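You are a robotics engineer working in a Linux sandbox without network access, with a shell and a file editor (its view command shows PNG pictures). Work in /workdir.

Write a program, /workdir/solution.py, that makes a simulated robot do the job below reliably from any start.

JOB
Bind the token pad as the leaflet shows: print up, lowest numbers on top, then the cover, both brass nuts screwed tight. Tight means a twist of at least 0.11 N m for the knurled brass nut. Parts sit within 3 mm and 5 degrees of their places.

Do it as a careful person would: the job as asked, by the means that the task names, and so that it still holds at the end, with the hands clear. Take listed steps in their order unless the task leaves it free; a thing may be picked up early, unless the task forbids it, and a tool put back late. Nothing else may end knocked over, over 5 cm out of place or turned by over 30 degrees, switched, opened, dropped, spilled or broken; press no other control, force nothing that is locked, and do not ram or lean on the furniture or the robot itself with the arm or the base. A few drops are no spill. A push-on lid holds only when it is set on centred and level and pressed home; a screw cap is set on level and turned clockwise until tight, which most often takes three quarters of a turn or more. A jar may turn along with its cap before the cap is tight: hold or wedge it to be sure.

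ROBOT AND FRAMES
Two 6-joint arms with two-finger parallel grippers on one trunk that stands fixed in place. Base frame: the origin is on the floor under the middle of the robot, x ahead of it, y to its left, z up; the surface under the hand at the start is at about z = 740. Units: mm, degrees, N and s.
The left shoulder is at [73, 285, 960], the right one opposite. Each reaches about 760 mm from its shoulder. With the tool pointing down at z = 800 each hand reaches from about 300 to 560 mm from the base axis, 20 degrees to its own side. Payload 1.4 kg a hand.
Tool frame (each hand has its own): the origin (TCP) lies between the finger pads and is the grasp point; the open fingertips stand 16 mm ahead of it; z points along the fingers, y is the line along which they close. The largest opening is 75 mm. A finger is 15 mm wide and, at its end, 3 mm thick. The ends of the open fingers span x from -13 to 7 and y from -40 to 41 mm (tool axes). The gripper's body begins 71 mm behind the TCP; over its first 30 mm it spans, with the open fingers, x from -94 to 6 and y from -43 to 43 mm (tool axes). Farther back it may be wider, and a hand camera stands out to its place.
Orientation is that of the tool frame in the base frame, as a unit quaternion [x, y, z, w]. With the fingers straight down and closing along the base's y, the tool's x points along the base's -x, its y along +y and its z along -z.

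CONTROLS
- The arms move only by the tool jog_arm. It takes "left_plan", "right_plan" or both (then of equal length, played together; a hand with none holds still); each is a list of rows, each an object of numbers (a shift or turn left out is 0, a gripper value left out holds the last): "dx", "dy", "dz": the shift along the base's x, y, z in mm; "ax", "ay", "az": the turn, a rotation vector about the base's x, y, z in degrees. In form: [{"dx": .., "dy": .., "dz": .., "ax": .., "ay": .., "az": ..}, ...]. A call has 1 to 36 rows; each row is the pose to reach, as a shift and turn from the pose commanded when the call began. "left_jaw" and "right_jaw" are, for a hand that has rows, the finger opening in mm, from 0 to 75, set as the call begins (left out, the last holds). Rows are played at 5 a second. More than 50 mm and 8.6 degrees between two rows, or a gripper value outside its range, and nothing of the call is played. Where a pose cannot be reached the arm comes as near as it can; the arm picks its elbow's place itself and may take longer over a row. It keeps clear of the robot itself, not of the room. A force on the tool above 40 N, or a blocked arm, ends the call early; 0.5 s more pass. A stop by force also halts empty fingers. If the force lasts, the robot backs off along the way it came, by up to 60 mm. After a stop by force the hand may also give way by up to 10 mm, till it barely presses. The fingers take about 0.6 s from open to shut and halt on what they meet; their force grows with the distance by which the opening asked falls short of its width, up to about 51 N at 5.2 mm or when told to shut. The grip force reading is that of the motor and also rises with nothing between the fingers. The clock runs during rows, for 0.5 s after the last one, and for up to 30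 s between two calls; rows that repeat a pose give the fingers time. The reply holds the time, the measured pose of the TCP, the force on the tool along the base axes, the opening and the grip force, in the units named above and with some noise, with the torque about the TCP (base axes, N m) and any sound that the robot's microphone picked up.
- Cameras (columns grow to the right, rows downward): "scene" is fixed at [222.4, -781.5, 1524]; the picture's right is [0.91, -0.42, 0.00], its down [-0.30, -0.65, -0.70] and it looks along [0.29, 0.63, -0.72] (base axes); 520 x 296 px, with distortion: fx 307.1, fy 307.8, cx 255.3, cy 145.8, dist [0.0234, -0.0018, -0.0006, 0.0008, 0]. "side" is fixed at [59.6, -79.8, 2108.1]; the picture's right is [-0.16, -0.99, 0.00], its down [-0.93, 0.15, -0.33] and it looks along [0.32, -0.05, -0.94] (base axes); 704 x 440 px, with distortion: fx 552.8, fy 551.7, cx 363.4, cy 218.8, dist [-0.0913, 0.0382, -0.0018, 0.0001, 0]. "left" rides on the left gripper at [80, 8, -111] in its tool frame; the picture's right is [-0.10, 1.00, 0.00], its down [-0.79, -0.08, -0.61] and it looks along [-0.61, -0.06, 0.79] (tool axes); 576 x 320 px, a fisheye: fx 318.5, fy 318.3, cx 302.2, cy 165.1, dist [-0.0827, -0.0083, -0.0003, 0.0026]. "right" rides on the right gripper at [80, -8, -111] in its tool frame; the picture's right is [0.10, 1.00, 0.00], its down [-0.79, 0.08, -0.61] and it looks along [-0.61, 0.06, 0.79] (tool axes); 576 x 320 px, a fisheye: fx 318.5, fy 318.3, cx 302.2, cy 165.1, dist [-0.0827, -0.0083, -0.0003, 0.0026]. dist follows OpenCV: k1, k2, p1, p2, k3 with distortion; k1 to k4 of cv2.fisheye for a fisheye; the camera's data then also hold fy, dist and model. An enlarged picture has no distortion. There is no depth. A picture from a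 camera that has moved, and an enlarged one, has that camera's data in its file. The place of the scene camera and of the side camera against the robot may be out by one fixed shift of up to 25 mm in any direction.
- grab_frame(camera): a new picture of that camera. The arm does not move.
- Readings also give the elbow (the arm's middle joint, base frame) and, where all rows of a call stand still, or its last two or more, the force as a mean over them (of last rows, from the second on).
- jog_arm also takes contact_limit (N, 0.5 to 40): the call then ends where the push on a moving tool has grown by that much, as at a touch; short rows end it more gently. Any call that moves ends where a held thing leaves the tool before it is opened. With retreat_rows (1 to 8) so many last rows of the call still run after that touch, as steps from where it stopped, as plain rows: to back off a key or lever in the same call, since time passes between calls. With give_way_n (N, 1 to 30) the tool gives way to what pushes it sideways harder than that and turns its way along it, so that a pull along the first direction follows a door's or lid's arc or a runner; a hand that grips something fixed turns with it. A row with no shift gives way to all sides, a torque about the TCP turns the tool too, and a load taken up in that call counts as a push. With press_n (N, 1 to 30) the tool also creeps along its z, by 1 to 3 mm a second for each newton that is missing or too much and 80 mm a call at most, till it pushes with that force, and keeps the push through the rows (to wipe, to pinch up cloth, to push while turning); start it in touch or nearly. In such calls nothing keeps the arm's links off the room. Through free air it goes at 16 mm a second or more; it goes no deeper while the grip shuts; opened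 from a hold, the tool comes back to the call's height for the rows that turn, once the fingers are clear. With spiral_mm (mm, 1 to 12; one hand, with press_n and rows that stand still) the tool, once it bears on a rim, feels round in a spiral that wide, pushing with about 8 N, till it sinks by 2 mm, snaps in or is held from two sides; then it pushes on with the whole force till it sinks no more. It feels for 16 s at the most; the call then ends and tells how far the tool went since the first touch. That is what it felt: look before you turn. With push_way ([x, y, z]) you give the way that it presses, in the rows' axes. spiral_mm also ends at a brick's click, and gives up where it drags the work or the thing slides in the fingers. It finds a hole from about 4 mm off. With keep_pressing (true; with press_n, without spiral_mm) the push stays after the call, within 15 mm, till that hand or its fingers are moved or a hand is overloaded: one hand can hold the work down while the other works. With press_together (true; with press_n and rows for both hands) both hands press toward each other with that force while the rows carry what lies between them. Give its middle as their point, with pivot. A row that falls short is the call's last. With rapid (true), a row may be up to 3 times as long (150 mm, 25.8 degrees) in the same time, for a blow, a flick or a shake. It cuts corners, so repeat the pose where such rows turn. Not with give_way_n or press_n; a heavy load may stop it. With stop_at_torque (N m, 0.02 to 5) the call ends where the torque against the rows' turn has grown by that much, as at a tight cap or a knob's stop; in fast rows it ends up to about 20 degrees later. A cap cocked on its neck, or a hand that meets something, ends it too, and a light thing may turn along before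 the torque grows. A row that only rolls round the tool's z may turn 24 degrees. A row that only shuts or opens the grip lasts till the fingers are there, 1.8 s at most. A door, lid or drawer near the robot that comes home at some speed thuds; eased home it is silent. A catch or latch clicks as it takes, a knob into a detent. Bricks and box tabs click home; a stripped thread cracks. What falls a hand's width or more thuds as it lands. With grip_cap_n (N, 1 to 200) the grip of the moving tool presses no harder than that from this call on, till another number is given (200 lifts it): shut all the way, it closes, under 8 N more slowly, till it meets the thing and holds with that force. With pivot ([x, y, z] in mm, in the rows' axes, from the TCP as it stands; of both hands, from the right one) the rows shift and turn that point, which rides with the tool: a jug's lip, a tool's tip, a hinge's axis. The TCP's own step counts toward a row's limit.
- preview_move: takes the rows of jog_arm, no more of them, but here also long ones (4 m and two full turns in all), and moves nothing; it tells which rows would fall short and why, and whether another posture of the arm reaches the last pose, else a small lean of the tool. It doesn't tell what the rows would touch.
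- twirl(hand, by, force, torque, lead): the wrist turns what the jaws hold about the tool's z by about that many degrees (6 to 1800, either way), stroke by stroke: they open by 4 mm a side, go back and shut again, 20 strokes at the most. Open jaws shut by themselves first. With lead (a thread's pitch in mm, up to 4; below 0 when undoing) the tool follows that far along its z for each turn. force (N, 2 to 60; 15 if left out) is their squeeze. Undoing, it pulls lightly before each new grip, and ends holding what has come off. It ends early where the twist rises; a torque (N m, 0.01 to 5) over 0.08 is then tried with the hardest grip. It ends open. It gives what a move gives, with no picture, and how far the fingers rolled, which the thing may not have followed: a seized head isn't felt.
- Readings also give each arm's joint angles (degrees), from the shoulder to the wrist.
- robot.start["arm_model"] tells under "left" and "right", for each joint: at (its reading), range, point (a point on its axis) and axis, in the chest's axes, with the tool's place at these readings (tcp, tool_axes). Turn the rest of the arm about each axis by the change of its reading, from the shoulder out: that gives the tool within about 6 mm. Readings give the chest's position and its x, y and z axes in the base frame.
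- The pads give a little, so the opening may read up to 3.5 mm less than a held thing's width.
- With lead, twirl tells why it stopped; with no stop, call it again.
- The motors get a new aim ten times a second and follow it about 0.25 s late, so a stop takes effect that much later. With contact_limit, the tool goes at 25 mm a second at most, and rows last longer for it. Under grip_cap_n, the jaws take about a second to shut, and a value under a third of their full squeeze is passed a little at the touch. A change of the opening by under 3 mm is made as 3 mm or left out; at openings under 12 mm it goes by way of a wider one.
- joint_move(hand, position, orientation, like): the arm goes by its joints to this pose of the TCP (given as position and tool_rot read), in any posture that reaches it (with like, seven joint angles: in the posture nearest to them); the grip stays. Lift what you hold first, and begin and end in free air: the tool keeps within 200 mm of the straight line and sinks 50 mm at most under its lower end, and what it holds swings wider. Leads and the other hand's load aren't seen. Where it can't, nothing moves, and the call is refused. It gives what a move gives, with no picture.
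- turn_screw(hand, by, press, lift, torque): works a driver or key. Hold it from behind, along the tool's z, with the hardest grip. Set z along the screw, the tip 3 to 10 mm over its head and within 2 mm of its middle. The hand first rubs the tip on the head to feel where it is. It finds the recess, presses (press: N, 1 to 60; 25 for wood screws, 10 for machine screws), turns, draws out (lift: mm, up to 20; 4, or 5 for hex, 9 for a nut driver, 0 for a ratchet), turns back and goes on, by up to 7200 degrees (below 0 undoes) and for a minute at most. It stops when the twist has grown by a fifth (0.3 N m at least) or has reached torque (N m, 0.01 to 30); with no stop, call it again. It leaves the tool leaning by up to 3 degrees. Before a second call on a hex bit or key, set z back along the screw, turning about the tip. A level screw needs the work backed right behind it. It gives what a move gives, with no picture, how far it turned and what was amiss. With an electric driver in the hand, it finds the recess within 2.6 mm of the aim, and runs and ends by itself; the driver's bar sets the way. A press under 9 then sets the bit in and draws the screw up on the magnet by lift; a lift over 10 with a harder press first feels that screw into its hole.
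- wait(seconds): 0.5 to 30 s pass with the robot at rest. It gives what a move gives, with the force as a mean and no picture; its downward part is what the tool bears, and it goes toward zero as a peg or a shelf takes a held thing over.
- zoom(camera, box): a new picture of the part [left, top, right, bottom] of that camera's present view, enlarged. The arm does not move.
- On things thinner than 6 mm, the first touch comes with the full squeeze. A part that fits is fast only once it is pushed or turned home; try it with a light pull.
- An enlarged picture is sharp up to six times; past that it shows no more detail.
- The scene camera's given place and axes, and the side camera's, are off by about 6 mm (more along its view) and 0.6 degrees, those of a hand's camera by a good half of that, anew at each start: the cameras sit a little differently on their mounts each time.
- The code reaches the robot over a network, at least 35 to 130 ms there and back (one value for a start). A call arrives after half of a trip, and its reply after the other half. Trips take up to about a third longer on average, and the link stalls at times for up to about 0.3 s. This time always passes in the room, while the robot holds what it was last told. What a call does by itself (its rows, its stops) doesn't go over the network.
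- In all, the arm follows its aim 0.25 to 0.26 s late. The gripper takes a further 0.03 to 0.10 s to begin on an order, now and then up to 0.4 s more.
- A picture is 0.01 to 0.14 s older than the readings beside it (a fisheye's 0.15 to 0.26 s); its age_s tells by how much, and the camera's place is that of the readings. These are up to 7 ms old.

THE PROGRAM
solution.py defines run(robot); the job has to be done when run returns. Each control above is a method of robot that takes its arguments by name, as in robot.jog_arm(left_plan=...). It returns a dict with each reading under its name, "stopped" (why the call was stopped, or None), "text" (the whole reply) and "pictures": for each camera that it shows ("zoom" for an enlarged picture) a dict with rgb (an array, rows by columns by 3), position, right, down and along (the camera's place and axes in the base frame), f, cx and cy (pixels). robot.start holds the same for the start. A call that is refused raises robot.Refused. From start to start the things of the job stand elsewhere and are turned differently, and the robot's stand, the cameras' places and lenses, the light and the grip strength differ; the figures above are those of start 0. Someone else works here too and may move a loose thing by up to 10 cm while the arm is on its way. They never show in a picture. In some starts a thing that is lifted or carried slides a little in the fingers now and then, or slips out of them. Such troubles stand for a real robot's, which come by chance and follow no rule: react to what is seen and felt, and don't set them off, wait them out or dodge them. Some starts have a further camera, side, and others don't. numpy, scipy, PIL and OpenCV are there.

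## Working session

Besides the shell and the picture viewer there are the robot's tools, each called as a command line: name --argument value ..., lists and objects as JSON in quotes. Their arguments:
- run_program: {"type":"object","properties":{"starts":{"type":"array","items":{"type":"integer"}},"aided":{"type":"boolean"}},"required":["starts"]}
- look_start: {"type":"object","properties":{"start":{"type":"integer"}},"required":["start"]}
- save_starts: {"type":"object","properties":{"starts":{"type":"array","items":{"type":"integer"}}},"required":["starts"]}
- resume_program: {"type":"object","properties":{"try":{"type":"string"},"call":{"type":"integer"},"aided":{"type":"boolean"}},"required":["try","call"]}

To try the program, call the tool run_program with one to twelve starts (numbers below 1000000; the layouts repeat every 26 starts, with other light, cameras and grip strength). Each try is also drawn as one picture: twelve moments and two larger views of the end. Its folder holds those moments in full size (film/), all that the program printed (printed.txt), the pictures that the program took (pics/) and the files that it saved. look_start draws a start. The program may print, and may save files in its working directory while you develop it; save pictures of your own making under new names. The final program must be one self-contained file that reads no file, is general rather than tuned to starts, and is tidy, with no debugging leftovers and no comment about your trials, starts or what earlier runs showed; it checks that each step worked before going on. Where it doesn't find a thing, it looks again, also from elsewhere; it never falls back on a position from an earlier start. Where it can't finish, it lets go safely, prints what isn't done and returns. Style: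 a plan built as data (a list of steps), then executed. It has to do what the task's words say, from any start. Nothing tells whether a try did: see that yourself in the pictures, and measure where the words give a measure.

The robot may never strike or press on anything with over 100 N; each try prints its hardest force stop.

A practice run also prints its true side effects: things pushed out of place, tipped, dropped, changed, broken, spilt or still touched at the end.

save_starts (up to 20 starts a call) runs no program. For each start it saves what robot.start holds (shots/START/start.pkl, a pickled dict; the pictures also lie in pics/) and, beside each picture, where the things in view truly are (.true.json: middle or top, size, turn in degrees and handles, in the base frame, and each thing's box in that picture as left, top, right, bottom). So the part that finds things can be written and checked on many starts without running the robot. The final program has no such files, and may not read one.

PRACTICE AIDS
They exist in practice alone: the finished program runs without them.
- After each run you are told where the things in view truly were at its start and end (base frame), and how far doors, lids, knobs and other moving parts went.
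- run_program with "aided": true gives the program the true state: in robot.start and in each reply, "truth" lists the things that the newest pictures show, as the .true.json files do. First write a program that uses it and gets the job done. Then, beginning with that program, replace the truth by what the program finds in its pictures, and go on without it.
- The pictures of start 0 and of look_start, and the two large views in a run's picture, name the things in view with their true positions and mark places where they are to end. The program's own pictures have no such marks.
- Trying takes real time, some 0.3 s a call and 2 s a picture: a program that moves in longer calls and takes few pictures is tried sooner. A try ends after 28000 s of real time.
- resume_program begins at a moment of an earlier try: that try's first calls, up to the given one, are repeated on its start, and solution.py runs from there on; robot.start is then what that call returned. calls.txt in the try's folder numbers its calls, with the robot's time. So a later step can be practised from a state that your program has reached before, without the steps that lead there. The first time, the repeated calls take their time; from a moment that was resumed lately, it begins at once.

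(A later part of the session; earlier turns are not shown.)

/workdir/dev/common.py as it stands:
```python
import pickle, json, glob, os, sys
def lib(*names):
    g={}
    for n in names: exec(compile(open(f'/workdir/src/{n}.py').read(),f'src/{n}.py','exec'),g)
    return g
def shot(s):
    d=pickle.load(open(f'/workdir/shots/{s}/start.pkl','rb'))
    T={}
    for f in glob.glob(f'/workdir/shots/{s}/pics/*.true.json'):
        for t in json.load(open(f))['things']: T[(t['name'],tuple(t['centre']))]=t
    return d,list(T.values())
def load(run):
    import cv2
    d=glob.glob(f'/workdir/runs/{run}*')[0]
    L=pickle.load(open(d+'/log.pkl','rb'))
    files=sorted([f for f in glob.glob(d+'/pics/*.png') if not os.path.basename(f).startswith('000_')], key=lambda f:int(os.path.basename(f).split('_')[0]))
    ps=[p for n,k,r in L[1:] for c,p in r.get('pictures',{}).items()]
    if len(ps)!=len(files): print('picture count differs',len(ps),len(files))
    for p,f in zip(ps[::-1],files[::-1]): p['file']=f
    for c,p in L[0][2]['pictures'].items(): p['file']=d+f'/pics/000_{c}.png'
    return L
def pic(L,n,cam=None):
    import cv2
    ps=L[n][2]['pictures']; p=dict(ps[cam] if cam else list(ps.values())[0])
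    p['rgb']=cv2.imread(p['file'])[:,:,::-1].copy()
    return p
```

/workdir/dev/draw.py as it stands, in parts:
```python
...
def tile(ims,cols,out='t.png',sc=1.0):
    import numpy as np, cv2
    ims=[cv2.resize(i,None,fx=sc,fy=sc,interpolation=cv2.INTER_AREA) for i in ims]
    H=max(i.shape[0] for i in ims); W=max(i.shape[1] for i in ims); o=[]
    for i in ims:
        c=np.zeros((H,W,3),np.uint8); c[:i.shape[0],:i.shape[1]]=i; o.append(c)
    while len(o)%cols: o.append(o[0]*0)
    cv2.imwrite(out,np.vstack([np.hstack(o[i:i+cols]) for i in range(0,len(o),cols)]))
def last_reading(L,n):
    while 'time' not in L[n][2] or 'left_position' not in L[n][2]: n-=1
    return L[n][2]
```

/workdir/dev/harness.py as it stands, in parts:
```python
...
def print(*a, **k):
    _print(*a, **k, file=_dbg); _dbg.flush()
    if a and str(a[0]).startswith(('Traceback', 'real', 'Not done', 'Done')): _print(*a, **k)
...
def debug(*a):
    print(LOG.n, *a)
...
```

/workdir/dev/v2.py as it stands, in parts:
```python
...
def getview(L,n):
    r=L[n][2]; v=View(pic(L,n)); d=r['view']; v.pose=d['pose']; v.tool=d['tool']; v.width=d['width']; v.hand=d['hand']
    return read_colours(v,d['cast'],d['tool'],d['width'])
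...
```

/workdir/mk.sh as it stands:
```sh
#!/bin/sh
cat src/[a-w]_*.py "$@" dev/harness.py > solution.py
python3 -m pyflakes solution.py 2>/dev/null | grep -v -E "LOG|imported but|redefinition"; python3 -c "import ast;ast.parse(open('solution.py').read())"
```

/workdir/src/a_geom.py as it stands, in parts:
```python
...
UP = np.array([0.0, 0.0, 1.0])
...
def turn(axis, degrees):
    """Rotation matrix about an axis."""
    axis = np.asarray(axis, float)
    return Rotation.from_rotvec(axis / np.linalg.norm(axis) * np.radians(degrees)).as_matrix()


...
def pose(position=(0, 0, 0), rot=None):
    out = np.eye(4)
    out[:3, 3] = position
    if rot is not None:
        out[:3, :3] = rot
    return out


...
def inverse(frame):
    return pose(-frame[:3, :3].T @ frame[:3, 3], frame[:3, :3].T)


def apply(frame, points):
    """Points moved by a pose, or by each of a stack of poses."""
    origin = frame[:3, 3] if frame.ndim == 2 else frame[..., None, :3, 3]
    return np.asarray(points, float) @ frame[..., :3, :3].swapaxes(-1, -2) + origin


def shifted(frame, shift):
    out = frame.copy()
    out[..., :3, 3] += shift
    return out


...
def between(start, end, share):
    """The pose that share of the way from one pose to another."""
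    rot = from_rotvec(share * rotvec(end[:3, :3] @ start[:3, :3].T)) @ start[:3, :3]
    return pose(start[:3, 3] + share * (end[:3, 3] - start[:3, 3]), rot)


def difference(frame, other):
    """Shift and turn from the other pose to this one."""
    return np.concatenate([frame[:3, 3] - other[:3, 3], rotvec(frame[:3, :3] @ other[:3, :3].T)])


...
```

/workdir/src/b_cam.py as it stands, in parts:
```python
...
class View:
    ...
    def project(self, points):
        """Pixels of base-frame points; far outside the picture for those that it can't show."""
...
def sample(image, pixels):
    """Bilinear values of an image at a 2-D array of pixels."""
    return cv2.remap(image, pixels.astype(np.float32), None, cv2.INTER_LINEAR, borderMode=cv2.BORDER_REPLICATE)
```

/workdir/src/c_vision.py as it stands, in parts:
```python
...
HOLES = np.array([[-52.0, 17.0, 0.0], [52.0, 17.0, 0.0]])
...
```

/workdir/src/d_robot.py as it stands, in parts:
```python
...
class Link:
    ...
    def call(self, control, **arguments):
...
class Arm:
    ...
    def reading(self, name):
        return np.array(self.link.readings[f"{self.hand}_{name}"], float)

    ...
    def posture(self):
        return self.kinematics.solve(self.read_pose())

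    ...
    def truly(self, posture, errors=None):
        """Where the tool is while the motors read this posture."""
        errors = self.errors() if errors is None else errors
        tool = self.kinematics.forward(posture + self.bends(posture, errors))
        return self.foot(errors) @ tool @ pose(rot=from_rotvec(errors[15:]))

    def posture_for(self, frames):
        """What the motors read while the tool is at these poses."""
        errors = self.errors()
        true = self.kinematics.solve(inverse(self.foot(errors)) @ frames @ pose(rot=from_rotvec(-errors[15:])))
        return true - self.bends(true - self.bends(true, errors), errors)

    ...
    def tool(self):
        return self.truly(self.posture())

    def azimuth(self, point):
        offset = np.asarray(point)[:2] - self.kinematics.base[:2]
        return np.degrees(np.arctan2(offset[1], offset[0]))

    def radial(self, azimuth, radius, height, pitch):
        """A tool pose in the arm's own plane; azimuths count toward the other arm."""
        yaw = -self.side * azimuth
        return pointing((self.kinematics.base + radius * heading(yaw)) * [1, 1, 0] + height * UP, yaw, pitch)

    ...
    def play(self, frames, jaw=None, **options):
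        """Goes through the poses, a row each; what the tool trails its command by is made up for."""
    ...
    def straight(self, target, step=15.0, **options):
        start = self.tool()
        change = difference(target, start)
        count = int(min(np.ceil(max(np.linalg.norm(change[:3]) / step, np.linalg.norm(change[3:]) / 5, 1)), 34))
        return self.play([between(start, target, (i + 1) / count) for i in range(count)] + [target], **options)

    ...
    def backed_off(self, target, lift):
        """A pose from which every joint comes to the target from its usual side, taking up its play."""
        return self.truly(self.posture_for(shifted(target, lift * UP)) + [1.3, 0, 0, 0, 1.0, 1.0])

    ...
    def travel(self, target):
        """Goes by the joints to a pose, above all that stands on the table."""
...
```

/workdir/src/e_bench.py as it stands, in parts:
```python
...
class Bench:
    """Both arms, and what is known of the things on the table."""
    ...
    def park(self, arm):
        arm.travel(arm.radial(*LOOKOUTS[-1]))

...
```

```bash
cd /workdir && grep -E "tips|cal left|settle|miss" runs/010_start6/dbg.txt | cut -c1-120 | tail -48; cd dev; python3 - <<'E'
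from common import *
L=load('010_start6')
for n in range(74,86):
    a,k,r=L[n]
    if a=='jog_arm': print(n,len(k['left_plan']),r['left_position'],r['left_joint angles'],r['left_wrist_force'])
E
```

```text
4 tips left [-0.77 -0.13  1.05] [0.01]
8 tips left [-10.71   3.84  15.54] [1.52]
10 tips left [-0.99 -0.17  1.09] [0.]
13 cal left blue True [ 0.17 -0.02  8.34 -0.54 -3.08 -0.03] 0.8
14 cal left yellow True [-0.   -0.   -1.41  0.08 -0.37 -0.  ] 0.2
18 cal left green True [ 0.07 -0.22  6.07 -1.19  0.24 -0.  ] 3.0
19 cal left yellow False [ 7.6  -4.91  0.16 -0.14  0.29  0.04] 0.9
22 cal left green False [-2.88  2.41 -1.78  0.23  0.63 -0.01] 1.0
23 cal left board True [ 0.   -0.   -0.74 -0.03 -0.03 -0.  ] 0.2
27 cal left blue False [ 1.27 -0.59  0.59  0.05  0.12 -0.02] 0.7
28 cal left yellow False [ 0.62 -0.22 -0.13  0.05 -0.04 -0.04] 0.2
29 cal left board False [ 0.2  -0.47 -0.02  0.15  0.1  -0.12] 0.4
33 cal left blue False [ 1.    0.06  0.53  0.18 -0.01 -0.05] 1.0
35 tips right [-10.53   0.89  11.05] [0.]
37 tips right [-13.2    0.21  13.72] [7.24]
39 tips right [-10.18   0.89  11.49] [0.02]
76 cal left board False [ 6.65 -0.75  2.67  0.02 -0.88  0.2 ] 16.6
78 cal left board False [ 0.29  1.61 -4.31  0.34 -0.03  0.15] 18.4
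79 settle [ 1.6   3.06 -0.91]
80 settle [-0.21  0.73  0.6 ]
81 miss [-0.02 -2.15  3.76 -0.13 -0.27  0.14]
92 cal left board False [ -2.76 -31.66   2.12   0.11  -0.16  -0.31] 747.7
92 cal left board True [ 0.   -0.    2.14  0.1  -0.16  0.  ] 5.7
96 cal left green False [-0.89 -1.04  0.32 -0.61 -0.04  0.07] 2.8
98 cal left green False [-1.29  0.97 -0.11 -0.44 -0.15  0.08] 3.1
99 settle [-1.26  0.58 -4.23]
100 settle [ 1.07 -0.22  2.66]
101 settle [-0.45 -0.72  2.64]
102 settle [0.14 1.98 0.13]
103 settle [ 0.1  -2.31  2.43]
104 settle [ 0.77 -1.69 -0.88]
105 settle [-0.16  1.33  0.85]
106 miss [ 0.1  -0.63 -1.27 -0.11 -0.25 -0.09]
112 travel miss [ 2.69  0.56  5.53 -0.41 -0.4   0.23]
118 cal left green False [19.59 -0.23  0.76 -0.28 -0.1   0.78] 292.5
118 cal left green True [-0.   -0.    0.77 -0.28 -0.11  0.  ] 1.9
    a.settle(shifted(F@g,14*UP),[[0,0,16]],1.0); say(a,'pre')
  File "solution.py", line 696, in settle
74 17 [379.8, 418.8, 1010.1] [-20.7, 0.9, 0.0, 97.9, 55.2, 89.3, 0.0] [1.6, 1.5, 1.6]
75 21 [476.1, -24.2, 835.8] [36.9, 64.8, 0.0, 37.2, 65.1, 94.0, 29.3] [-2.5, 2.1, -0.9]
77 5 [481.4, -30.3, 780.1] [37.2, 68.7, 0.0, 42.3, 55.5, 94.4, 29.5] [10.2, -7.5, -1.1]
79 6 [481.5, -22.0, 772.7] [36.3, 68.1, 0.0, 45.3, 53.6, 93.7, 28.7] [1.6, -1.5, 0.8]
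80 6 [479.6, -24.5, 774.2] [36.7, 68.2, 0.0, 44.7, 54.3, 94.1, 29.2] [-1.3, 1.0, -0.2]
81 4 [479.8, -27.6, 763.5] [36.9, 69.1, 0.0, 45.3, 52.4, 94.1, 29.5] [-1.5, 1.3, 2.8]
83 6 [480.7, -28.6, 763.2] [36.9, 68.8, 0.0, 46.0, 51.5, 94.1, 29.6] [-8.2, 5.8, 4.9]
84 5 [475.4, -25.1, 770.1] [37.0, 68.4, 0.0, 45.1, 54.3, 94.1, 29.5] [-0.1, 0.9, -0.4]
85 6 [480.8, -22.7, 842.4] [36.5, 67.4, 0.0, 30.7, 69.2, 94.2, 29.0] [-1.2, 0.4, -1.4]
```

```bash
cd /workdir/dev; python3 - <<'E'
from common import *; from draw import *
G=lib('a_geom','b_cam','c_vision'); globals().update(G)
np.set_printoptions(suppress=True,precision=2,linewidth=190)
L=load('010_start6')
for n,(a,k,r) in enumerate(L):
    if a=='zoom' and k['camera']=='left' and (n>60 or n<12):
        rr=last_reading(L,n); T=pose(rr['left_position'],Rotation.from_quat(rr['left_tool_rot']).as_matrix())
        p=r['pictures']['zoom']
        print(n,apply(inverse(T),p['position']),p.get('age_s'),rr['left_wrist_force'],rr['left_joint angles'],[(nm,(r['view']['pose']@F)[:3,3]) for nm,F in r.get('fits',[])])
print(L[78][2]['text'])
E
```

```text
4 [  81.19    9.83 -112.71] 0.23 [1.8, -0.3, 0.7] [24.9, 24.3, 0.0, 93.1, 62.4, 90.0, 0.1] []
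6 [  81.33    9.72 -112.51] 0.241 [0.0, 1.7, 1.0] [24.9, 35.7, 0.0, 75.1, 69.1, 89.9, -0.1] []
8 [  81.3     9.33 -112.49] 0.252 [0.6, 0.8, 1.0] [25.0, 16.1, 0.0, 104.6, 59.5, 90.1, 0.1] []
10 [  81.43    9.92 -112.54] 0.223 [-2.8, 3.8, -0.2] [40.2, 24.4, 0.0, 93.5, 61.8, 89.8, 0.2] []
70 [  81.25    9.91 -112.29] 0.226 [0.3, -0.7, 0.4] [13.0, 62.1, 0.0, 43.6, 60.4, 89.2, 1.1] []
72 [  81.01    9.41 -112.59] 0.231 [-0.6, 0.0, 1.0] [13.2, 65.0, 0.0, 49.8, 51.2, 89.2, 1.2] []
76 [  81.62    9.65 -112.38] 0.237 [-2.5, 2.1, -0.9] [36.9, 64.8, 0.0, 37.2, 65.1, 94.0, 29.3] [('board', array([480.3 , -14.9 , 745.68]))]
78 [  81.82   10.76 -111.43] 0.242 [10.2, -7.5, -1.1] [37.2, 68.7, 0.0, 42.3, 55.5, 94.4, 29.5] [('board', array([475.04, -12.97, 738.69]))]
82 [  81.25    9.91 -112.79] 0.236 [-1.5, 1.3, 2.8] [36.9, 69.1, 0.0, 45.3, 52.4, 94.1, 29.5] [('board', array([473.44, -16.03, 743.68]))]
86 [  81.61    9.54 -112.35] 0.222 [-1.2, 0.4, -1.4] [36.5, 67.4, 0.0, 30.7, 69.2, 94.2, 29.0] [('board', array([474.38, -12.44, 823.39]))]
92 [  81.3     9.73 -112.36] 0.248 [1.0, -0.2, -0.3] [36.5, 65.4, 0.0, 38.9, 62.0, 94.5, 28.2] [('board', array([472.12, -46.22, 745.14]))]
96 [  81.31    9.78 -112.33] 0.233 [-1.1, 1.3, -0.3] [58.0, 62.2, 0.0, 40.6, 65.3, 81.8, -38.2] [('green', array([ 336.57, -127.9 ,  750.32]))]
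98 [  80.66    9.28 -112.78] 0.237 [3.9, -4.3, 0.6] [58.2, 63.8, 0.0, 51.2, 52.5, 82.3, -37.9] [('green', array([ 336.22, -125.85,  749.89]))]
107 [  81.2     9.54 -112.58] 0.231 [1.8, -2.3, 2.5] [58.5, 64.3, 0.0, 54.1, 48.8, 82.3, -37.8] [('green', array([ 336.42, -126.27,  750.41]))]
111 [  80.52    8.83 -112.84] 0.224 [-5.7, 10.2, -1.5] [58.4, 60.7, 0.0, 44.0, 63.3, 82.1, -37.5] [('green', array([ 333.95, -126.44,  825.74]))]
118 [  81.32    9.64 -112.64] 0.246 [-0.6, 0.0, 0.2] [58.1, 63.0, 0.0, 44.6, 61.9, 81.8, -38.0] [('green', array([ 357.03, -126.69,  750.77]))]
122 [  81.24    9.62 -112.96] 0.242 [1.4, -1.2, 1.1] [19.3, 69.5, 0.0, 34.8, 40.7, 52.4, -45.1] [('cover', array([638.11,  24.95, 759.62]))]
124 [  81.37    9.88 -112.12] 0.237 [1.3, 0.1, -0.9] [18.8, 80.7, 0.0, 19.2, 46.5, 53.0, -45.5] [('cover', array([646.49,  27.72, 762.41]))]
1.19 times; it has an f, cx and cy of its own
```

```bash
cd /workdir && cat > dev/e7.py <<'E'

def run(robot):
    b=Bench(robot); L,R=b.arms
    for a in b.arms: b.park(a)
    for a in b.arms:
      for T in (a.radial(37,500,790,12),a.radial(37,420,790,0)):
        a.travel(shifted(T,55*UP))
        def watch(tag,T):
            o=[a.tool()[:3,3]-T[:3,3]]; f=[a.reading('wrist_force')]
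            for i in range(4):
                b.link.call('wait',seconds=0.5); o.append(a.tool()[:3,3]-T[:3,3]); f.append(a.reading('wrist_force'))
            debug(a.hand,tag,*o,'|',*np.linalg.norm(f,axis=1).round(0), a.reading('joint angles')[3])
        watch('travel',shifted(T,55*UP))
        a.straight(T); watch('down',T)
        a.straight(shifted(T,55*UP)); watch('up',shifted(T,55*UP))
        s=a.tool(); a.play([between(s,T,(1-np.cos(np.pi*i/10))/2) for i in range(1,11)]); watch('eased',T)
        for k in range(4):
            near=a.backed_off(T,13); s=a.tool()
            a.play([between(s,near,.5),near]+[between(near,T,(1-np.cos(np.pi*i/7))/2) for i in range(0,8)]); watch('back',T)
        for k in range(4):
            a.play([between(a.tool(),T,.5),T,T]); watch('direct',T)
      b.park(a)
E
./mk.sh dev/e7.py
```

```text
(no output)
```

run_program --starts '[6]'

```text
start 6: the program ran to its end; ended at 332 s after 248 calls; force stops 0; side effects: none; picture: runs/011_start6/film.png
truly, at the start (base frame, mm): back board middle [480.0, -13.0, 767.0], turned 172.0 degrees; blue token wad middle [525.0, 298.0, 745.0], turned -128.0 degrees; green token wad middle [345.0, -125.0, 745.0], turned -98.0 degrees; yellow token wad middle [348.0, 117.0, 745.0], turned -135.0 degrees; pink token wad middle [599.0, -290.0, 745.0], turned -52.0 degrees; red pad cover middle [634.0, 21.0, 755.0], turned -103.0 degrees; knurled brass nut middle [570.0, 187.0, 745.0], turned -154.0 degrees; knurled brass nut middle [509.0, -147.0, 745.0], turned 101.0 degrees
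truly, at the end (base frame, mm): back board middle [479.0, -15.0, 767.0], turned 172.0 degrees; blue token wad middle [525.0, 298.0, 745.0], turned -128.0 degrees; green token wad middle [345.0, -125.0, 745.0], turned -98.0 degrees; yellow token wad middle [348.0, 117.0, 745.0], turned -135.0 degrees; pink token wad middle [599.0, -290.0, 745.0], turned -52.0 degrees; red pad cover middle [634.0, 21.0, 755.0], turned -103.0 degrees; knurled brass nut middle [570.0, 187.0, 745.0], turned -154.0 degrees; knurled brass nut middle [509.0, -147.0, 745.0], turned 101.0 degrees
real 166 calls 248
```

```bash
cd /workdir && cat runs/011_start6/dbg.txt | sed 's/  */ /g'
```

```text
7 left travel [0.38 0.51 0. ] [0.38 0.51 0. ] [0.38 0.51 0. ] [0.38 0.51 0. ] [0.38 0.51 0. ] | 2.0 2.0 2.0 1.0 2.0 50.0
12 left down [ 0.88 -1.69 6.1 ] [ 0.88 -1.69 6.1 ] [ 0.88 -1.69 6.1 ] [ 0.88 -1.69 6.1 ] [ 0.88 -1.69 6.1 ] | 1.0 2.0 0.0 2.0 0.0 57.3
17 left up [-2.02 1.81 -9.7 ] [-2.02 1.81 -9.7 ] [-2.02 1.81 -9.7 ] [-2.02 1.81 -9.7 ] [-2.02 1.81 -9.7 ] | 1.0 1.0 1.0 1.0 1.0 51.9
22 left eased [ 1.18 -1.99 8. ] [ 1.78 -1.39 8.3 ] [ 1.78 -1.39 8.3 ] [ 1.78 -1.39 8.3 ] [ 1.78 -1.39 8.3 ] | 2.0 1.0 2.0 2.0 1.0 55.9
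27 left back [-0.72 1.31 -3.4 ] [-0.72 1.31 -3.5 ] [-0.72 1.31 -3.5 ] [-0.72 1.31 -3.5 ] [-0.72 1.31 -3.5 ] | 1.0 1.0 2.0 1.0 2.0 59.1
32 left back [ 0.58 -0.49 4.9 ] [ 0.68 -0.49 5. ] [ 0.68 -0.49 5. ] [ 0.68 -0.49 5. ] [ 0.68 -0.49 5. ] | 2.0 1.0 0.0 1.0 2.0 57.1
37 left back [ 0.88 0.81 -0.3 ] [ 0.88 0.81 -0.3 ] [ 0.88 0.81 -0.3 ] [ 0.88 0.81 -0.3 ] [ 0.88 0.81 -0.3 ] | 1.0 1.0 2.0 1.0 2.0 57.5
42 left back [-0.32 -0.69 -0.6 ] [-0.32 -0.49 -0.9 ] [-0.32 -0.49 -0.9 ] [-0.32 -0.49 -0.9 ] [-0.32 -0.49 -0.9 ] | 7.0 1.0 2.0 1.0 1.0 57.3
47 left direct [ 0.28 -0.29 -2.1 ] [ 0.28 -0.29 -2.2 ] [ 0.28 -0.29 -2.2 ] [ 0.28 -0.29 -2.2 ] [ 0.28 -0.29 -2.2 ] | 3.0 2.0 3.0 2.0 2.0 57.6
52 left direct [-2.52 1.51 -4.3 ] [-2.22 1.81 -4.1 ] [-2.22 1.81 -4.1 ] [-2.22 1.81 -4.1 ] [-2.22 1.81 -4. ] | 8.0 2.0 1.0 1.0 1.0 58.3
57 left direct [ 2.58 -0.59 3.4 ] [ 1.48 -1.69 2.7 ] [ 1.48 -1.69 2.7 ] [ 1.48 -1.69 2.7 ] [ 1.48 -1.69 2.7 ] | 9.0 1.0 1.0 0.0 0.0 56.7
62 left direct [-1.82 1.41 -3.6 ] [-1.82 1.41 -3.6 ] [-1.82 1.41 -3.6 ] [-1.82 1.41 -3.6 ] [-1.82 1.41 -3.6 ] | 3.0 3.0 1.0 3.0 3.0 58.2
68 left travel [ 1.27 -0.24 3.8 ] [ 1.07 -0.14 3.9 ] [ 1.07 -0.14 3.9 ] [ 1.07 -0.14 3.9 ] [ 1.07 -0.14 3.9 ] | 5.0 3.0 3.0 3.0 2.0 66.1
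73 left down [ 1.97 -3.14 5.6 ] [ 1.87 -3.14 5.6 ] [ 1.87 -3.14 5.6 ] [ 1.87 -3.14 5.6 ] [ 1.87 -3.14 5.6 ] | 1.0 1.0 0.0 1.0 1.0 72.0
78 left up [-2.73 1.56 -8.9 ] [-2.73 1.56 -9. ] [-2.73 1.56 -9. ] [-2.73 1.56 -9. ] [-2.73 1.56 -9. ] | 1.0 1.0 1.0 1.0 1.0 68.1
83 left eased [ 1.47 -1.04 8.1 ] [ 1.47 -1.04 8.1 ] [ 1.47 -1.04 8.1 ] [ 1.47 -1.04 8.1 ] [ 1.47 -1.04 8.1 ] | 3.0 3.0 2.0 3.0 3.0 72.0
88 left back [ 1.67 -0.14 1.2 ] [ 1.67 -0.04 1.2 ] [ 1.67 -0.04 1.2 ] [ 1.67 -0.04 1.2 ] [ 1.67 -0.04 1.2 ] | 1.0 1.0 1.0 1.0 1.0 72.8
93 left back [-0.23 0.16 -1.3 ] [-0.33 0.26 -1.4 ] [-0.33 0.26 -1.4 ] [-0.33 0.26 -1.4 ] [-0.33 0.26 -1.4 ] | 2.0 1.0 1.0 2.0 1.0 72.7
98 left back [-0.53 -0.14 -1.6 ] [-0.63 -0.14 -1.6 ] [-0.63 -0.14 -1.6 ] [-0.63 -0.14 -1.6 ] [-0.63 -0.14 -1.6 ] | 1.0 2.0 2.0 2.0 2.0 72.9
103 left back [ 0.17 -1.44 1.7 ] [ 0.27 -1.54 1.8 ] [ 0.27 -1.54 1.8 ] [ 0.27 -1.54 1.8 ] [ 0.27 -1.54 1.8 ] | 1.0 1.0 2.0 2.0 2.0 71.9
108 left direct [-1.23 0.56 -3.2 ] [-1.23 0.56 -3.2 ] [-1.23 0.56 -3.2 ] [-1.23 0.56 -3.2 ] [-1.23 0.56 -3.2 ] | 1.0 1.0 2.0 1.0 2.0 73.0
113 left direct [-1.83 0.76 -2.5 ] [-1.83 0.76 -2.5 ] [-1.83 0.76 -2.5 ] [-1.83 0.76 -2.5 ] [-1.83 0.76 -2.5 ] | 1.0 1.0 1.0 1.0 2.0 72.9
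118 left direct [-0.13 0.16 -0.7 ] [-0.13 0.16 -0.7 ] [-0.13 0.16 -0.7 ] [-0.13 0.16 -0.7 ] [-0.13 0.16 -0.7 ] | 1.0 0.0 1.0 0.0 1.0 72.7
123 left direct [ 0.47 -0.84 0.7 ] [ 0.47 -0.54 0.6 ] [ 0.47 -0.54 0.6 ] [ 0.47 -0.54 0.6 ] [ 0.47 -0.54 0.6 ] | 2.0 1.0 1.0 1.0 1.0 73.0
130 right travel [-1.32 -0.01 2.4 ] [-1.32 -0.11 2.5 ] [-1.32 -0.11 2.5 ] [-1.32 -0.11 2.5 ] [-1.32 -0.11 2.5 ] | 2.0 1.0 1.0 2.0 2.0 51.3
135 right down [ 0.28 0.49 -0.6 ] [ 0.28 0.49 -0.6 ] [ 0.28 0.49 -0.6 ] [ 0.28 0.49 -0.6 ] [ 0.28 0.49 -0.6 ] | 3.0 3.0 3.0 2.0 2.0 56.7
140 right up [-1.52 -1.61 -8.2 ] [-1.52 -1.61 -8.2 ] [-1.52 -1.61 -8.2 ] [-1.52 -1.61 -8.2 ] [-1.52 -1.61 -8.2 ] | 2.0 2.0 2.0 2.0 1.0 51.5
145 right eased [2.38 0.99 7.5 ] [2.28 0.99 7.4 ] [2.28 0.99 7.4 ] [2.28 0.99 7.4 ] [2.28 0.99 7.4 ] | 2.0 2.0 2.0 2.0 1.0 57.6
150 right back [-0.62 0.49 1.5 ] [-0.42 0.39 1.7 ] [-0.42 0.39 1.7 ] [-0.42 0.39 1.7 ] [-0.42 0.39 1.7 ] | 10.0 1.0 2.0 1.0 2.0 57.6
155 right back [ 0.38 -0.81 0.6 ] [ 0.48 -0.81 0.6 ] [ 0.48 -0.81 0.6 ] [ 0.48 -0.81 0.6 ] [ 0.48 -0.81 0.6 ] | 1.0 1.0 1.0 1.0 2.0 58.0
160 right back [-0.52 -0.51 0.1 ] [-0.52 -0.51 0.1 ] [-0.52 -0.51 0.1 ] [-0.52 -0.51 0.1 ] [-0.52 -0.51 0.1 ] | 2.0 2.0 3.0 2.0 3.0 57.8
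165 right back [0.88 1.19 0.9 ] [0.88 1.19 0.9 ] [0.88 1.19 0.9 ] [0.88 1.19 0.9 ] [0.88 1.19 0.9 ] | 1.0 1.0 2.0 1.0 1.0 57.4
170 right direct [-1.32 -1.61 -4.1 ] [-1.32 -1.61 -4.2 ] [-1.32 -1.61 -4.2 ] [-1.32 -1.61 -4.2 ] [-1.32 -1.61 -4.2 ] | 3.0 1.0 2.0 2.0 2.0 58.6
175 right direct [0.38 0.09 1. ] [0.38 0.09 1. ] [0.38 0.09 1. ] [0.38 0.09 1. ] [0.38 0.09 1. ] | 3.0 3.0 3.0 3.0 4.0 57.2
180 right direct [2.38 1.19 1.1 ] [2.38 1.09 0.8 ] [2.38 1.09 0.8 ] [2.38 1.09 0.8 ] [2.38 1.09 0.8 ] | 4.0 1.0 2.0 2.0 2.0 56.3
185 right direct [-3.02 -2.81 -6.4 ] [-3.02 -2.81 -6.5 ] [-3.02 -2.81 -6.5 ] [-3.02 -2.81 -6.5 ] [-3.02 -2.81 -6.5 ] | 3.0 3.0 4.0 3.0 3.0 58.9
191 right travel [0.17 1.04 8.1 ] [0.17 1.14 8.2 ] [0.17 1.14 8.2 ] [0.17 1.14 8.2 ] [0.17 1.14 8.2 ] | 1.0 1.0 1.0 1.0 1.0 66.9
196 right down [1.37 0.84 1.7 ] [1.27 0.94 1.8 ] [1.27 0.94 1.8 ] [1.27 0.94 1.8 ] [1.27 0.94 1.8 ] | 2.0 1.0 1.0 1.0 0.0 72.7
201 right up [-2.53 -3.66 -7.4 ] [-2.33 -3.16 -7. ] [-2.33 -3.16 -7. ] [-2.33 -3.16 -7. ] [-2.33 -3.16 -7. ] | 10.0 1.0 1.0 1.0 1.0 68.4
206 right eased [2.57 2.44 6.6 ] [2.47 2.44 6.8 ] [2.47 2.44 6.8 ] [2.47 2.44 6.8 ] [2.47 2.44 6.8 ] | 2.0 2.0 2.0 1.0 1.0 71.8
211 right back [-2.13 0.54 -0.9 ] [-2.13 0.44 -0.8 ] [-2.13 0.44 -0.8 ] [-2.13 0.44 -0.8 ] [-2.13 0.44 -0.8 ] | 4.0 0.0 1.0 1.0 1.0 73.5
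216 right back [1.37 1.14 1.5 ] [1.47 1.24 1.6 ] [1.47 1.24 1.6 ] [1.47 1.24 1.6 ] [1.47 1.24 1.6 ] | 1.0 1.0 0.0 1.0 1.0 71.6
221 right back [-0.73 -1.66 0.3 ] [-0.73 -1.66 0.3 ] [-0.73 -1.66 0.3 ] [-0.73 -1.66 0.3 ] [-0.73 -1.66 0.3 ] | 1.0 1.0 1.0 2.0 2.0 73.6
226 right back [ 1.67 0.34 -1.4 ] [ 1.67 0.34 -1.4 ] [ 1.67 0.34 -1.4 ] [ 1.67 0.34 -1.4 ] [ 1.67 0.34 -1.4 ] | 1.0 1.0 1.0 1.0 2.0 71.9
231 right direct [-1.73 -0.66 -3.8 ] [-1.73 -0.66 -3.8 ] [-1.73 -0.66 -3.8 ] [-1.73 -0.66 -3.8 ] [-1.73 -0.66 -3.8 ] | 3.0 2.0 2.0 2.0 2.0 72.7
236 right direct [-1.93 -1.36 -2.9 ] [-1.93 -1.36 -2.9 ] [-1.93 -1.36 -2.9 ] [-1.93 -1.36 -2.9 ] [-1.93 -1.36 -2.9 ] | 1.0 2.0 1.0 1.0 1.0 73.0
241 right direct [-0.23 -0.16 0.9 ] [-0.23 -0.16 0.9 ] [-0.23 -0.16 0.9 ] [-0.23 -0.16 0.9 ] [-0.23 -0.16 0.9 ] | 1.0 2.0 1.0 1.0 2.0 72.9
246 right direct [1.17 0.44 1.6 ] [1.17 0.44 1.6 ] [1.17 0.44 1.6 ] [1.17 0.44 1.6 ] [1.17 0.44 1.6 ] | 1.0 1.0 2.0 1.0 1.0 72.7
real 166 calls 248
```

```bash
cd /workdir && cat > dev/e7.py <<'E'

def run(robot):
    b=Bench(robot); L,R=b.arms
    for a in b.arms: b.park(a)
    for a in b.arms:
      for T in (a.radial(37,400,840,0),):
        a.travel(T)
        def backed(t,lift,k): return a.truly(a.posture_for(shifted(t,lift*UP))+np.array([1.3,0,0,0,1,1])*k)
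        for tag,lift,k,n,kw in (('1row',30,2,1,{}),('3row',30,2,3,{}),('8row',30,2,8,{}),('vert3',30,0,3,{}),('vert8',30,0,8,{}),('slow',20,1.5,20,{}),('dither',0,0,0,{})):
            o=[]
            for i in range(7):
                t=a.tool(); near=backed(t,lift,k)
                if n: a.play([between(t,near,.5),near,near]+[between(near,t,(j+1)/n) for j in range(n)]+[t,t],**kw)
                else:
                    q=a.posture(); v=np.array([1,-1,-2,-1,1,1.])
                    a.play([a.truly(q+v*x) for x in (1.5,-1.3,1.1,-1,.9,-.8,.7,-.6,.5,-.4,.3,-.2,.1,0,0)])
                d=difference(a.tool(),T); r=turn(UP,-a.azimuth(T[:3,3])); o.append([*(r@d[:3]),*(r@d[3:])])
            o=np.array(o[1:]); debug(a.hand,tag,o.mean(0),o.std(0,ddof=1))
      b.park(a)
E
./mk.sh dev/e7.py
```

```text
(no output)
```

run_program --starts '[6,3]'

```text
start 6: the program ran to its end; ended at 331 s after 104 calls; force stops 0; side effects: none; picture: runs/012_start6/film.png
truly, at the start (base frame, mm): back board middle [480.0, -13.0, 767.0], turned 172.0 degrees; blue token wad middle [525.0, 298.0, 745.0], turned -128.0 degrees; green token wad middle [345.0, -125.0, 745.0], turned -98.0 degrees; yellow token wad middle [348.0, 117.0, 745.0], turned -135.0 degrees; pink token wad middle [599.0, -290.0, 745.0], turned -52.0 degrees; red pad cover middle [634.0, 21.0, 755.0], turned -103.0 degrees; knurled brass nut middle [570.0, 187.0, 745.0], turned -154.0 degrees; knurled brass nut middle [509.0, -147.0, 745.0], turned 101.0 degrees
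truly, at the end (base frame, mm): back board middle [480.0, -13.0, 767.0], turned 172.0 degrees; blue token wad middle [525.0, 298.0, 745.0], turned -128.0 degrees; green token wad middle [345.0, -125.0, 745.0], turned -98.0 degrees; yellow token wad middle [348.0, 117.0, 745.0], turned -135.0 degrees; pink token wad middle [599.0, -290.0, 745.0], turned -52.0 degrees; red pad cover middle [634.0, 21.0, 755.0], turned -103.0 degrees; knurled brass nut middle [570.0, 187.0, 745.0], turned -154.0 degrees; knurled brass nut middle [509.0, -147.0, 745.0], turned 101.0 degrees
real 139 calls 104

start 3: the program ran to its end; ended at 327 s after 104 calls; force stops 0; side effects: none; picture: runs/012_start3/film.png
truly, at the start (base frame, mm): back board middle [437.0, -53.0, 767.0], turned 28.0 degrees; blue token wad middle [600.0, 133.0, 745.0], turned 114.0 degrees; green token wad middle [434.0, -371.0, 745.0], turned -137.0 degrees; yellow token wad middle [424.0, 179.0, 745.0], turned 168.0 degrees; pink token wad middle [593.0, -268.0, 745.0], turned 118.0 degrees; red pad cover middle [582.0, -77.0, 755.0], turned -104.0 degrees; knurled brass nut middle [504.0, 326.0, 745.0], turned 44.0 degrees; knurled brass nut middle [368.0, -251.0, 745.0], turned -129.0 degrees
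truly, at the end (base frame, mm): back board middle [437.0, -53.0, 767.0], turned 28.0 degrees; blue token wad middle [600.0, 133.0, 745.0], turned 114.0 degrees; green token wad middle [434.0, -371.0, 745.0], turned -137.0 degrees; yellow token wad middle [424.0, 179.0, 745.0], turned 168.0 degrees; pink token wad middle [593.0, -268.0, 745.0], turned 118.0 degrees; red pad cover middle [582.0, -77.0, 755.0], turned -104.0 degrees; knurled brass nut middle [504.0, 326.0, 745.0], turned 44.0 degrees; knurled brass nut middle [368.0, -251.0, 745.0], turned -129.0 degrees
real 138 calls 104
```

```bash
cd /workdir && cat runs/012_start*/dbg.txt
```

```text
10 left 1row [ 1.03  1.06  3.98  0.09 -1.1   0.08] [0.6  0.54 0.66 0.09 0.18 0.12]
17 left 3row [ 0.3   0.84  3.3   0.11 -0.93  0.02] [0.45 0.23 0.67 0.13 0.19 0.1 ]
24 left 8row [-0.01  0.92  2.23  0.02 -0.78  0.11] [0.45 0.44 1.08 0.1  0.14 0.1 ]
31 left vert3 [ 0.62  0.25  3.83  0.13 -1.1   0.17] [0.36 0.22 0.24 0.02 0.06 0.  ]
38 left vert8 [ 0.57 -0.04  3.68  0.11 -1.05  0.26] [0.28 0.28 0.35 0.   0.   0.04]
45 left slow [ 0.28  0.93  2.53  0.06 -0.85  0.2 ] [0.65 0.58 0.8  0.12 0.14 0.12]
52 left dither [-0.1   0.56  0.48  0.35 -0.67  0.2 ] [0.46 0.32 0.59 0.08 0.16 0.1 ]
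61 right 1row [ 1.25  0.61  4.47 -0.03 -0.75  0.03] [0.41 0.59 0.39 0.11 0.12 0.07]
68 right 3row [ 0.9   0.34  4.03 -0.06 -0.72  0.09] [0.59 0.55 0.77 0.08 0.1  0.1 ]
75 right 8row [ 1.22  0.76  4.05 -0.24 -0.72  0.19] [0.5  0.34 0.6  0.09 0.08 0.14]
82 right vert3 [ 0.78 -0.45  4.   -0.07 -0.56  0.11] [0.39 0.28 0.31 0.01 0.04 0.04]
89 right vert8 [ 1.53 -0.62  4.35 -0.09 -0.57  0.12] [0.17 0.24 0.38 0.03 0.08 0.06]
96 right slow [ 0.99  0.68  4.67 -0.24 -0.66  0.2 ] [0.2  0.34 0.66 0.1  0.16 0.13]
103 right dither [-0.23 -0.63  0.95 -0.01 -0.2   0.23] [0.23 0.32 0.75 0.06 0.06 0.14]
real 138 calls 104
10 left 1row [ 1.38  0.9   4.5   0.01 -0.88  0.01] [1.47 1.5  0.81 0.09 0.1  0.12]
17 left 3row [ 0.72  0.62  3.63 -0.02 -0.61 -0.12] [0.78 0.71 0.85 0.08 0.11 0.06]
24 left 8row [ 0.98  0.83  2.83 -0.14 -0.67 -0.01] [0.42 0.88 0.71 0.07 0.05 0.06]
31 left vert3 [ 1.55 -1.12  4.52 -0.09 -0.69  0.08] [0.82 0.3  1.55 0.04 0.13 0.07]
38 left vert8 [ 0.99 -1.02  4.28 -0.08 -0.65  0.  ] [0.42 0.18 0.55 0.05 0.06 0.04]
45 left slow [ 0.9   0.73  3.3  -0.11 -0.62  0.1 ] [0.97 0.76 0.73 0.1  0.13 0.07]
52 left dither [ 0.37  0.48  0.43  0.25 -0.34 -0.03] [0.29 0.62 1.41 0.09 0.12 0.07]
61 right 1row [ 0.68 -0.11  2.85 -0.07 -0.64 -0.14] [0.87 0.9  1.26 0.06 0.11 0.09]
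68 right 3row [-0.18 -0.37  3.5  -0.28 -0.49 -0.16] [0.42 0.88 1.08 0.19 0.17 0.08]
75 right 8row [-0.48 -0.4   3.05 -0.2  -0.42 -0.06] [0.77 0.67 0.59 0.14 0.19 0.1 ]
82 right vert3 [ 0.32 -0.65  2.83 -0.12 -0.34 -0.06] [0.61 0.33 0.98 0.01 0.04 0.1 ]
89 right vert8 [-0.08 -1.16  3.17 -0.13 -0.4  -0.02] [0.43 0.4  0.49 0.02 0.06 0.  ]
96 right slow [-0.35  0.4   3.18 -0.26 -0.36 -0.02] [0.63 0.45 0.9  0.11 0.19 0.14]
103 right dither [-1.36 -1.41 -0.25  0.07  0.16 -0.08] [0.54 0.32 1.29 0.11 0.12 0.11]
real 139 calls 104
```

```bash
cd /workdir/dev; python3 v2.py 010_start0 4 0.75 1.2 66-80 112-121
```

```text
(no output)
```

View /workdir/dev/t.png

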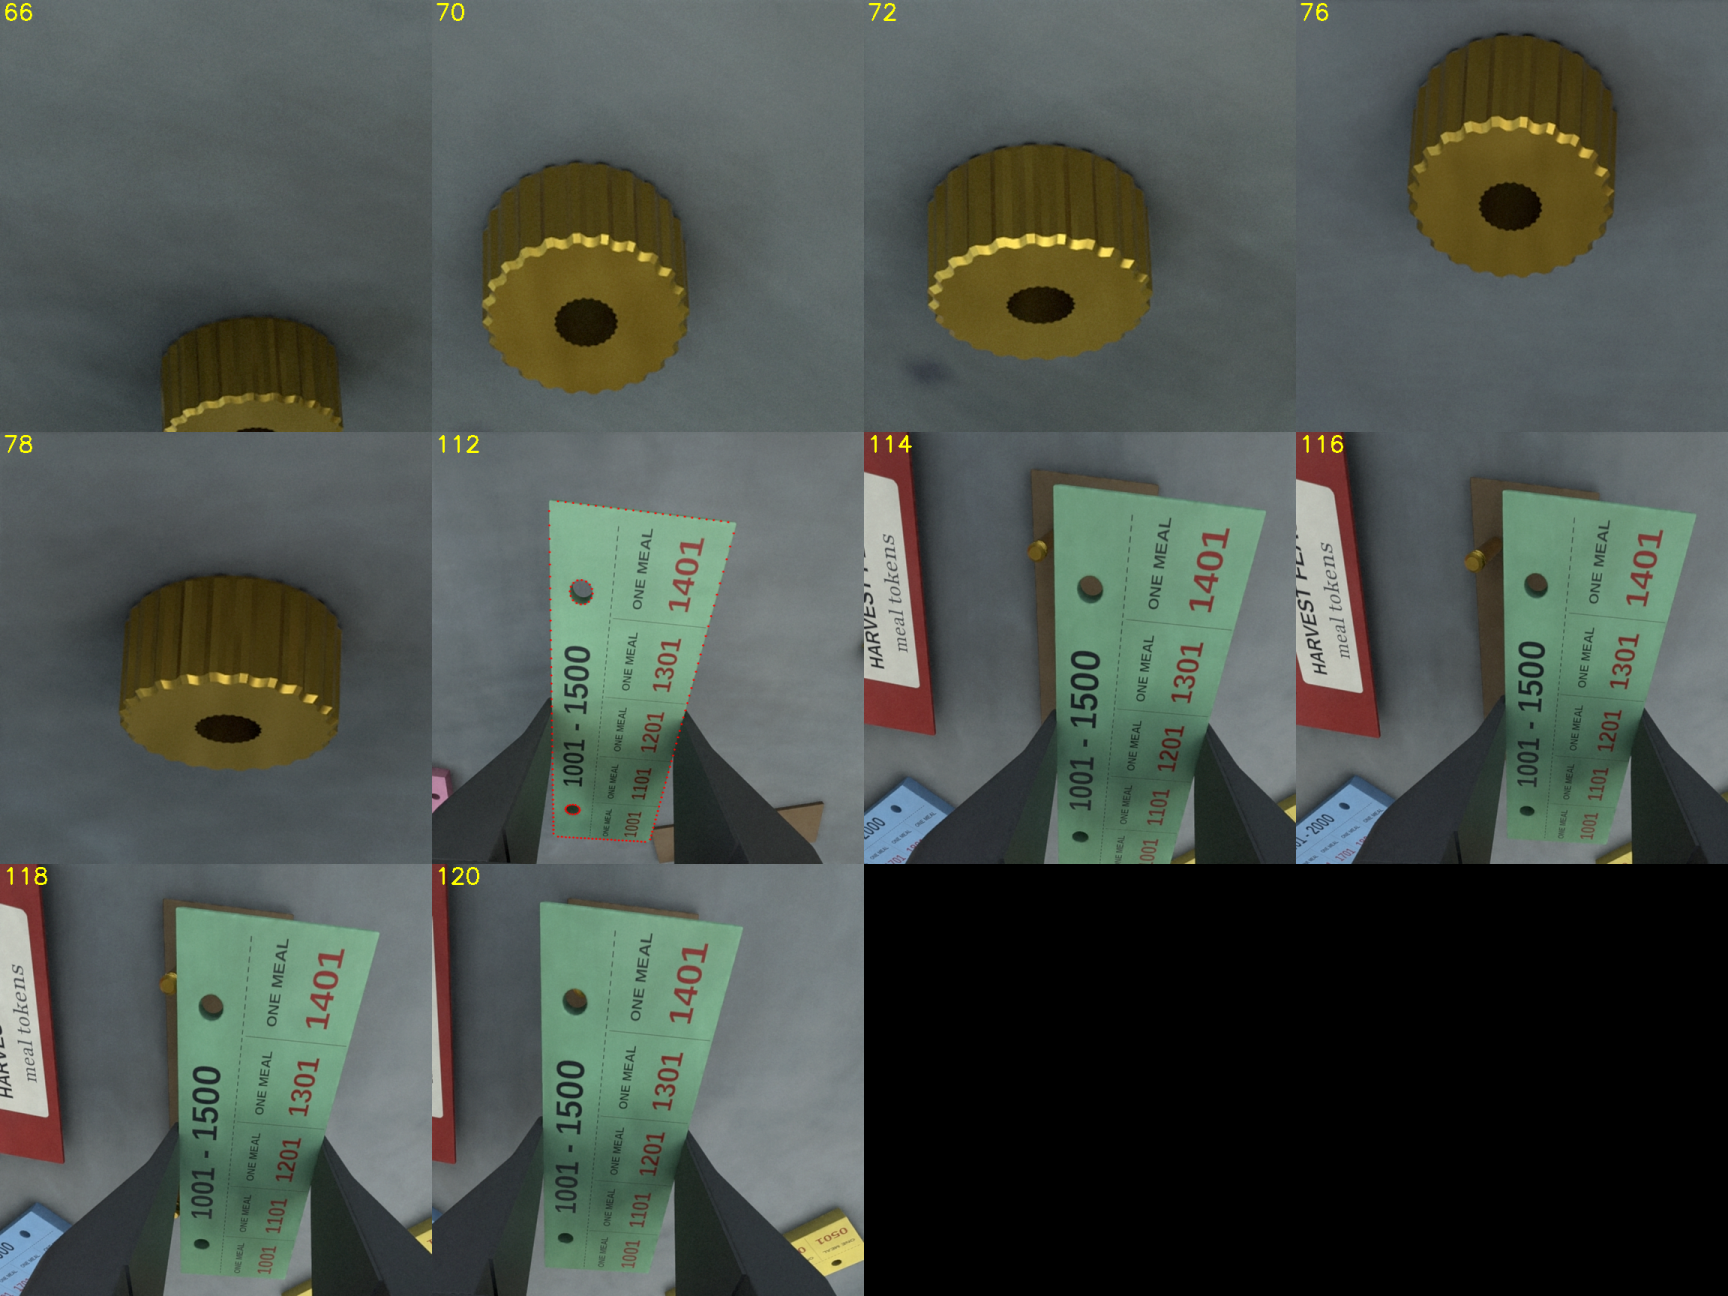

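```bash
cd /workdir/dev; cat > t_post0.py <<'E'
from v2 import *
ims=[]
for run,ns in (('010_start0',(82,84,88,92,98)),('010_start6',(76,82,92)),('010_start3',(82,84,88,92))):
    L=load(run)
    for n in ns:
        if 'fits' not in L[n][2]: continue
        v=getview(L,n); F=v.pose@L[n][2]['fits'][0][1]
        for h in HOLES:
            p=v.project(apply(F,h+52*UP)); s=np.linalg.norm(v.project(apply(F,h+52*UP)+v.pose[:3,0])-p)
            a,b=np.meshgrid(np.linspace(-9,9,200),np.linspace(-9,9,200))
            px=p+s*np.stack([a,b],-1)
            im=cv2.remap(v.rgb,px.astype(np.float32),None,cv2.INTER_CUBIC)[:,:,::-1].clip(0,255).astype(np.uint8).copy()
            S=(sample(v.hsv,px)[...,1]*255).clip(0,255).astype(np.uint8); S=cv2.cvtColor(S,cv2.COLOR_GRAY2BGR)
            cv2.circle(im,(100,100),2,(0,0,255),-1)
            ims.append(np.vstack([im,S]))
tile(ims[:18],9)
E
python3 t_post0.py
```

```text
(no output)
```

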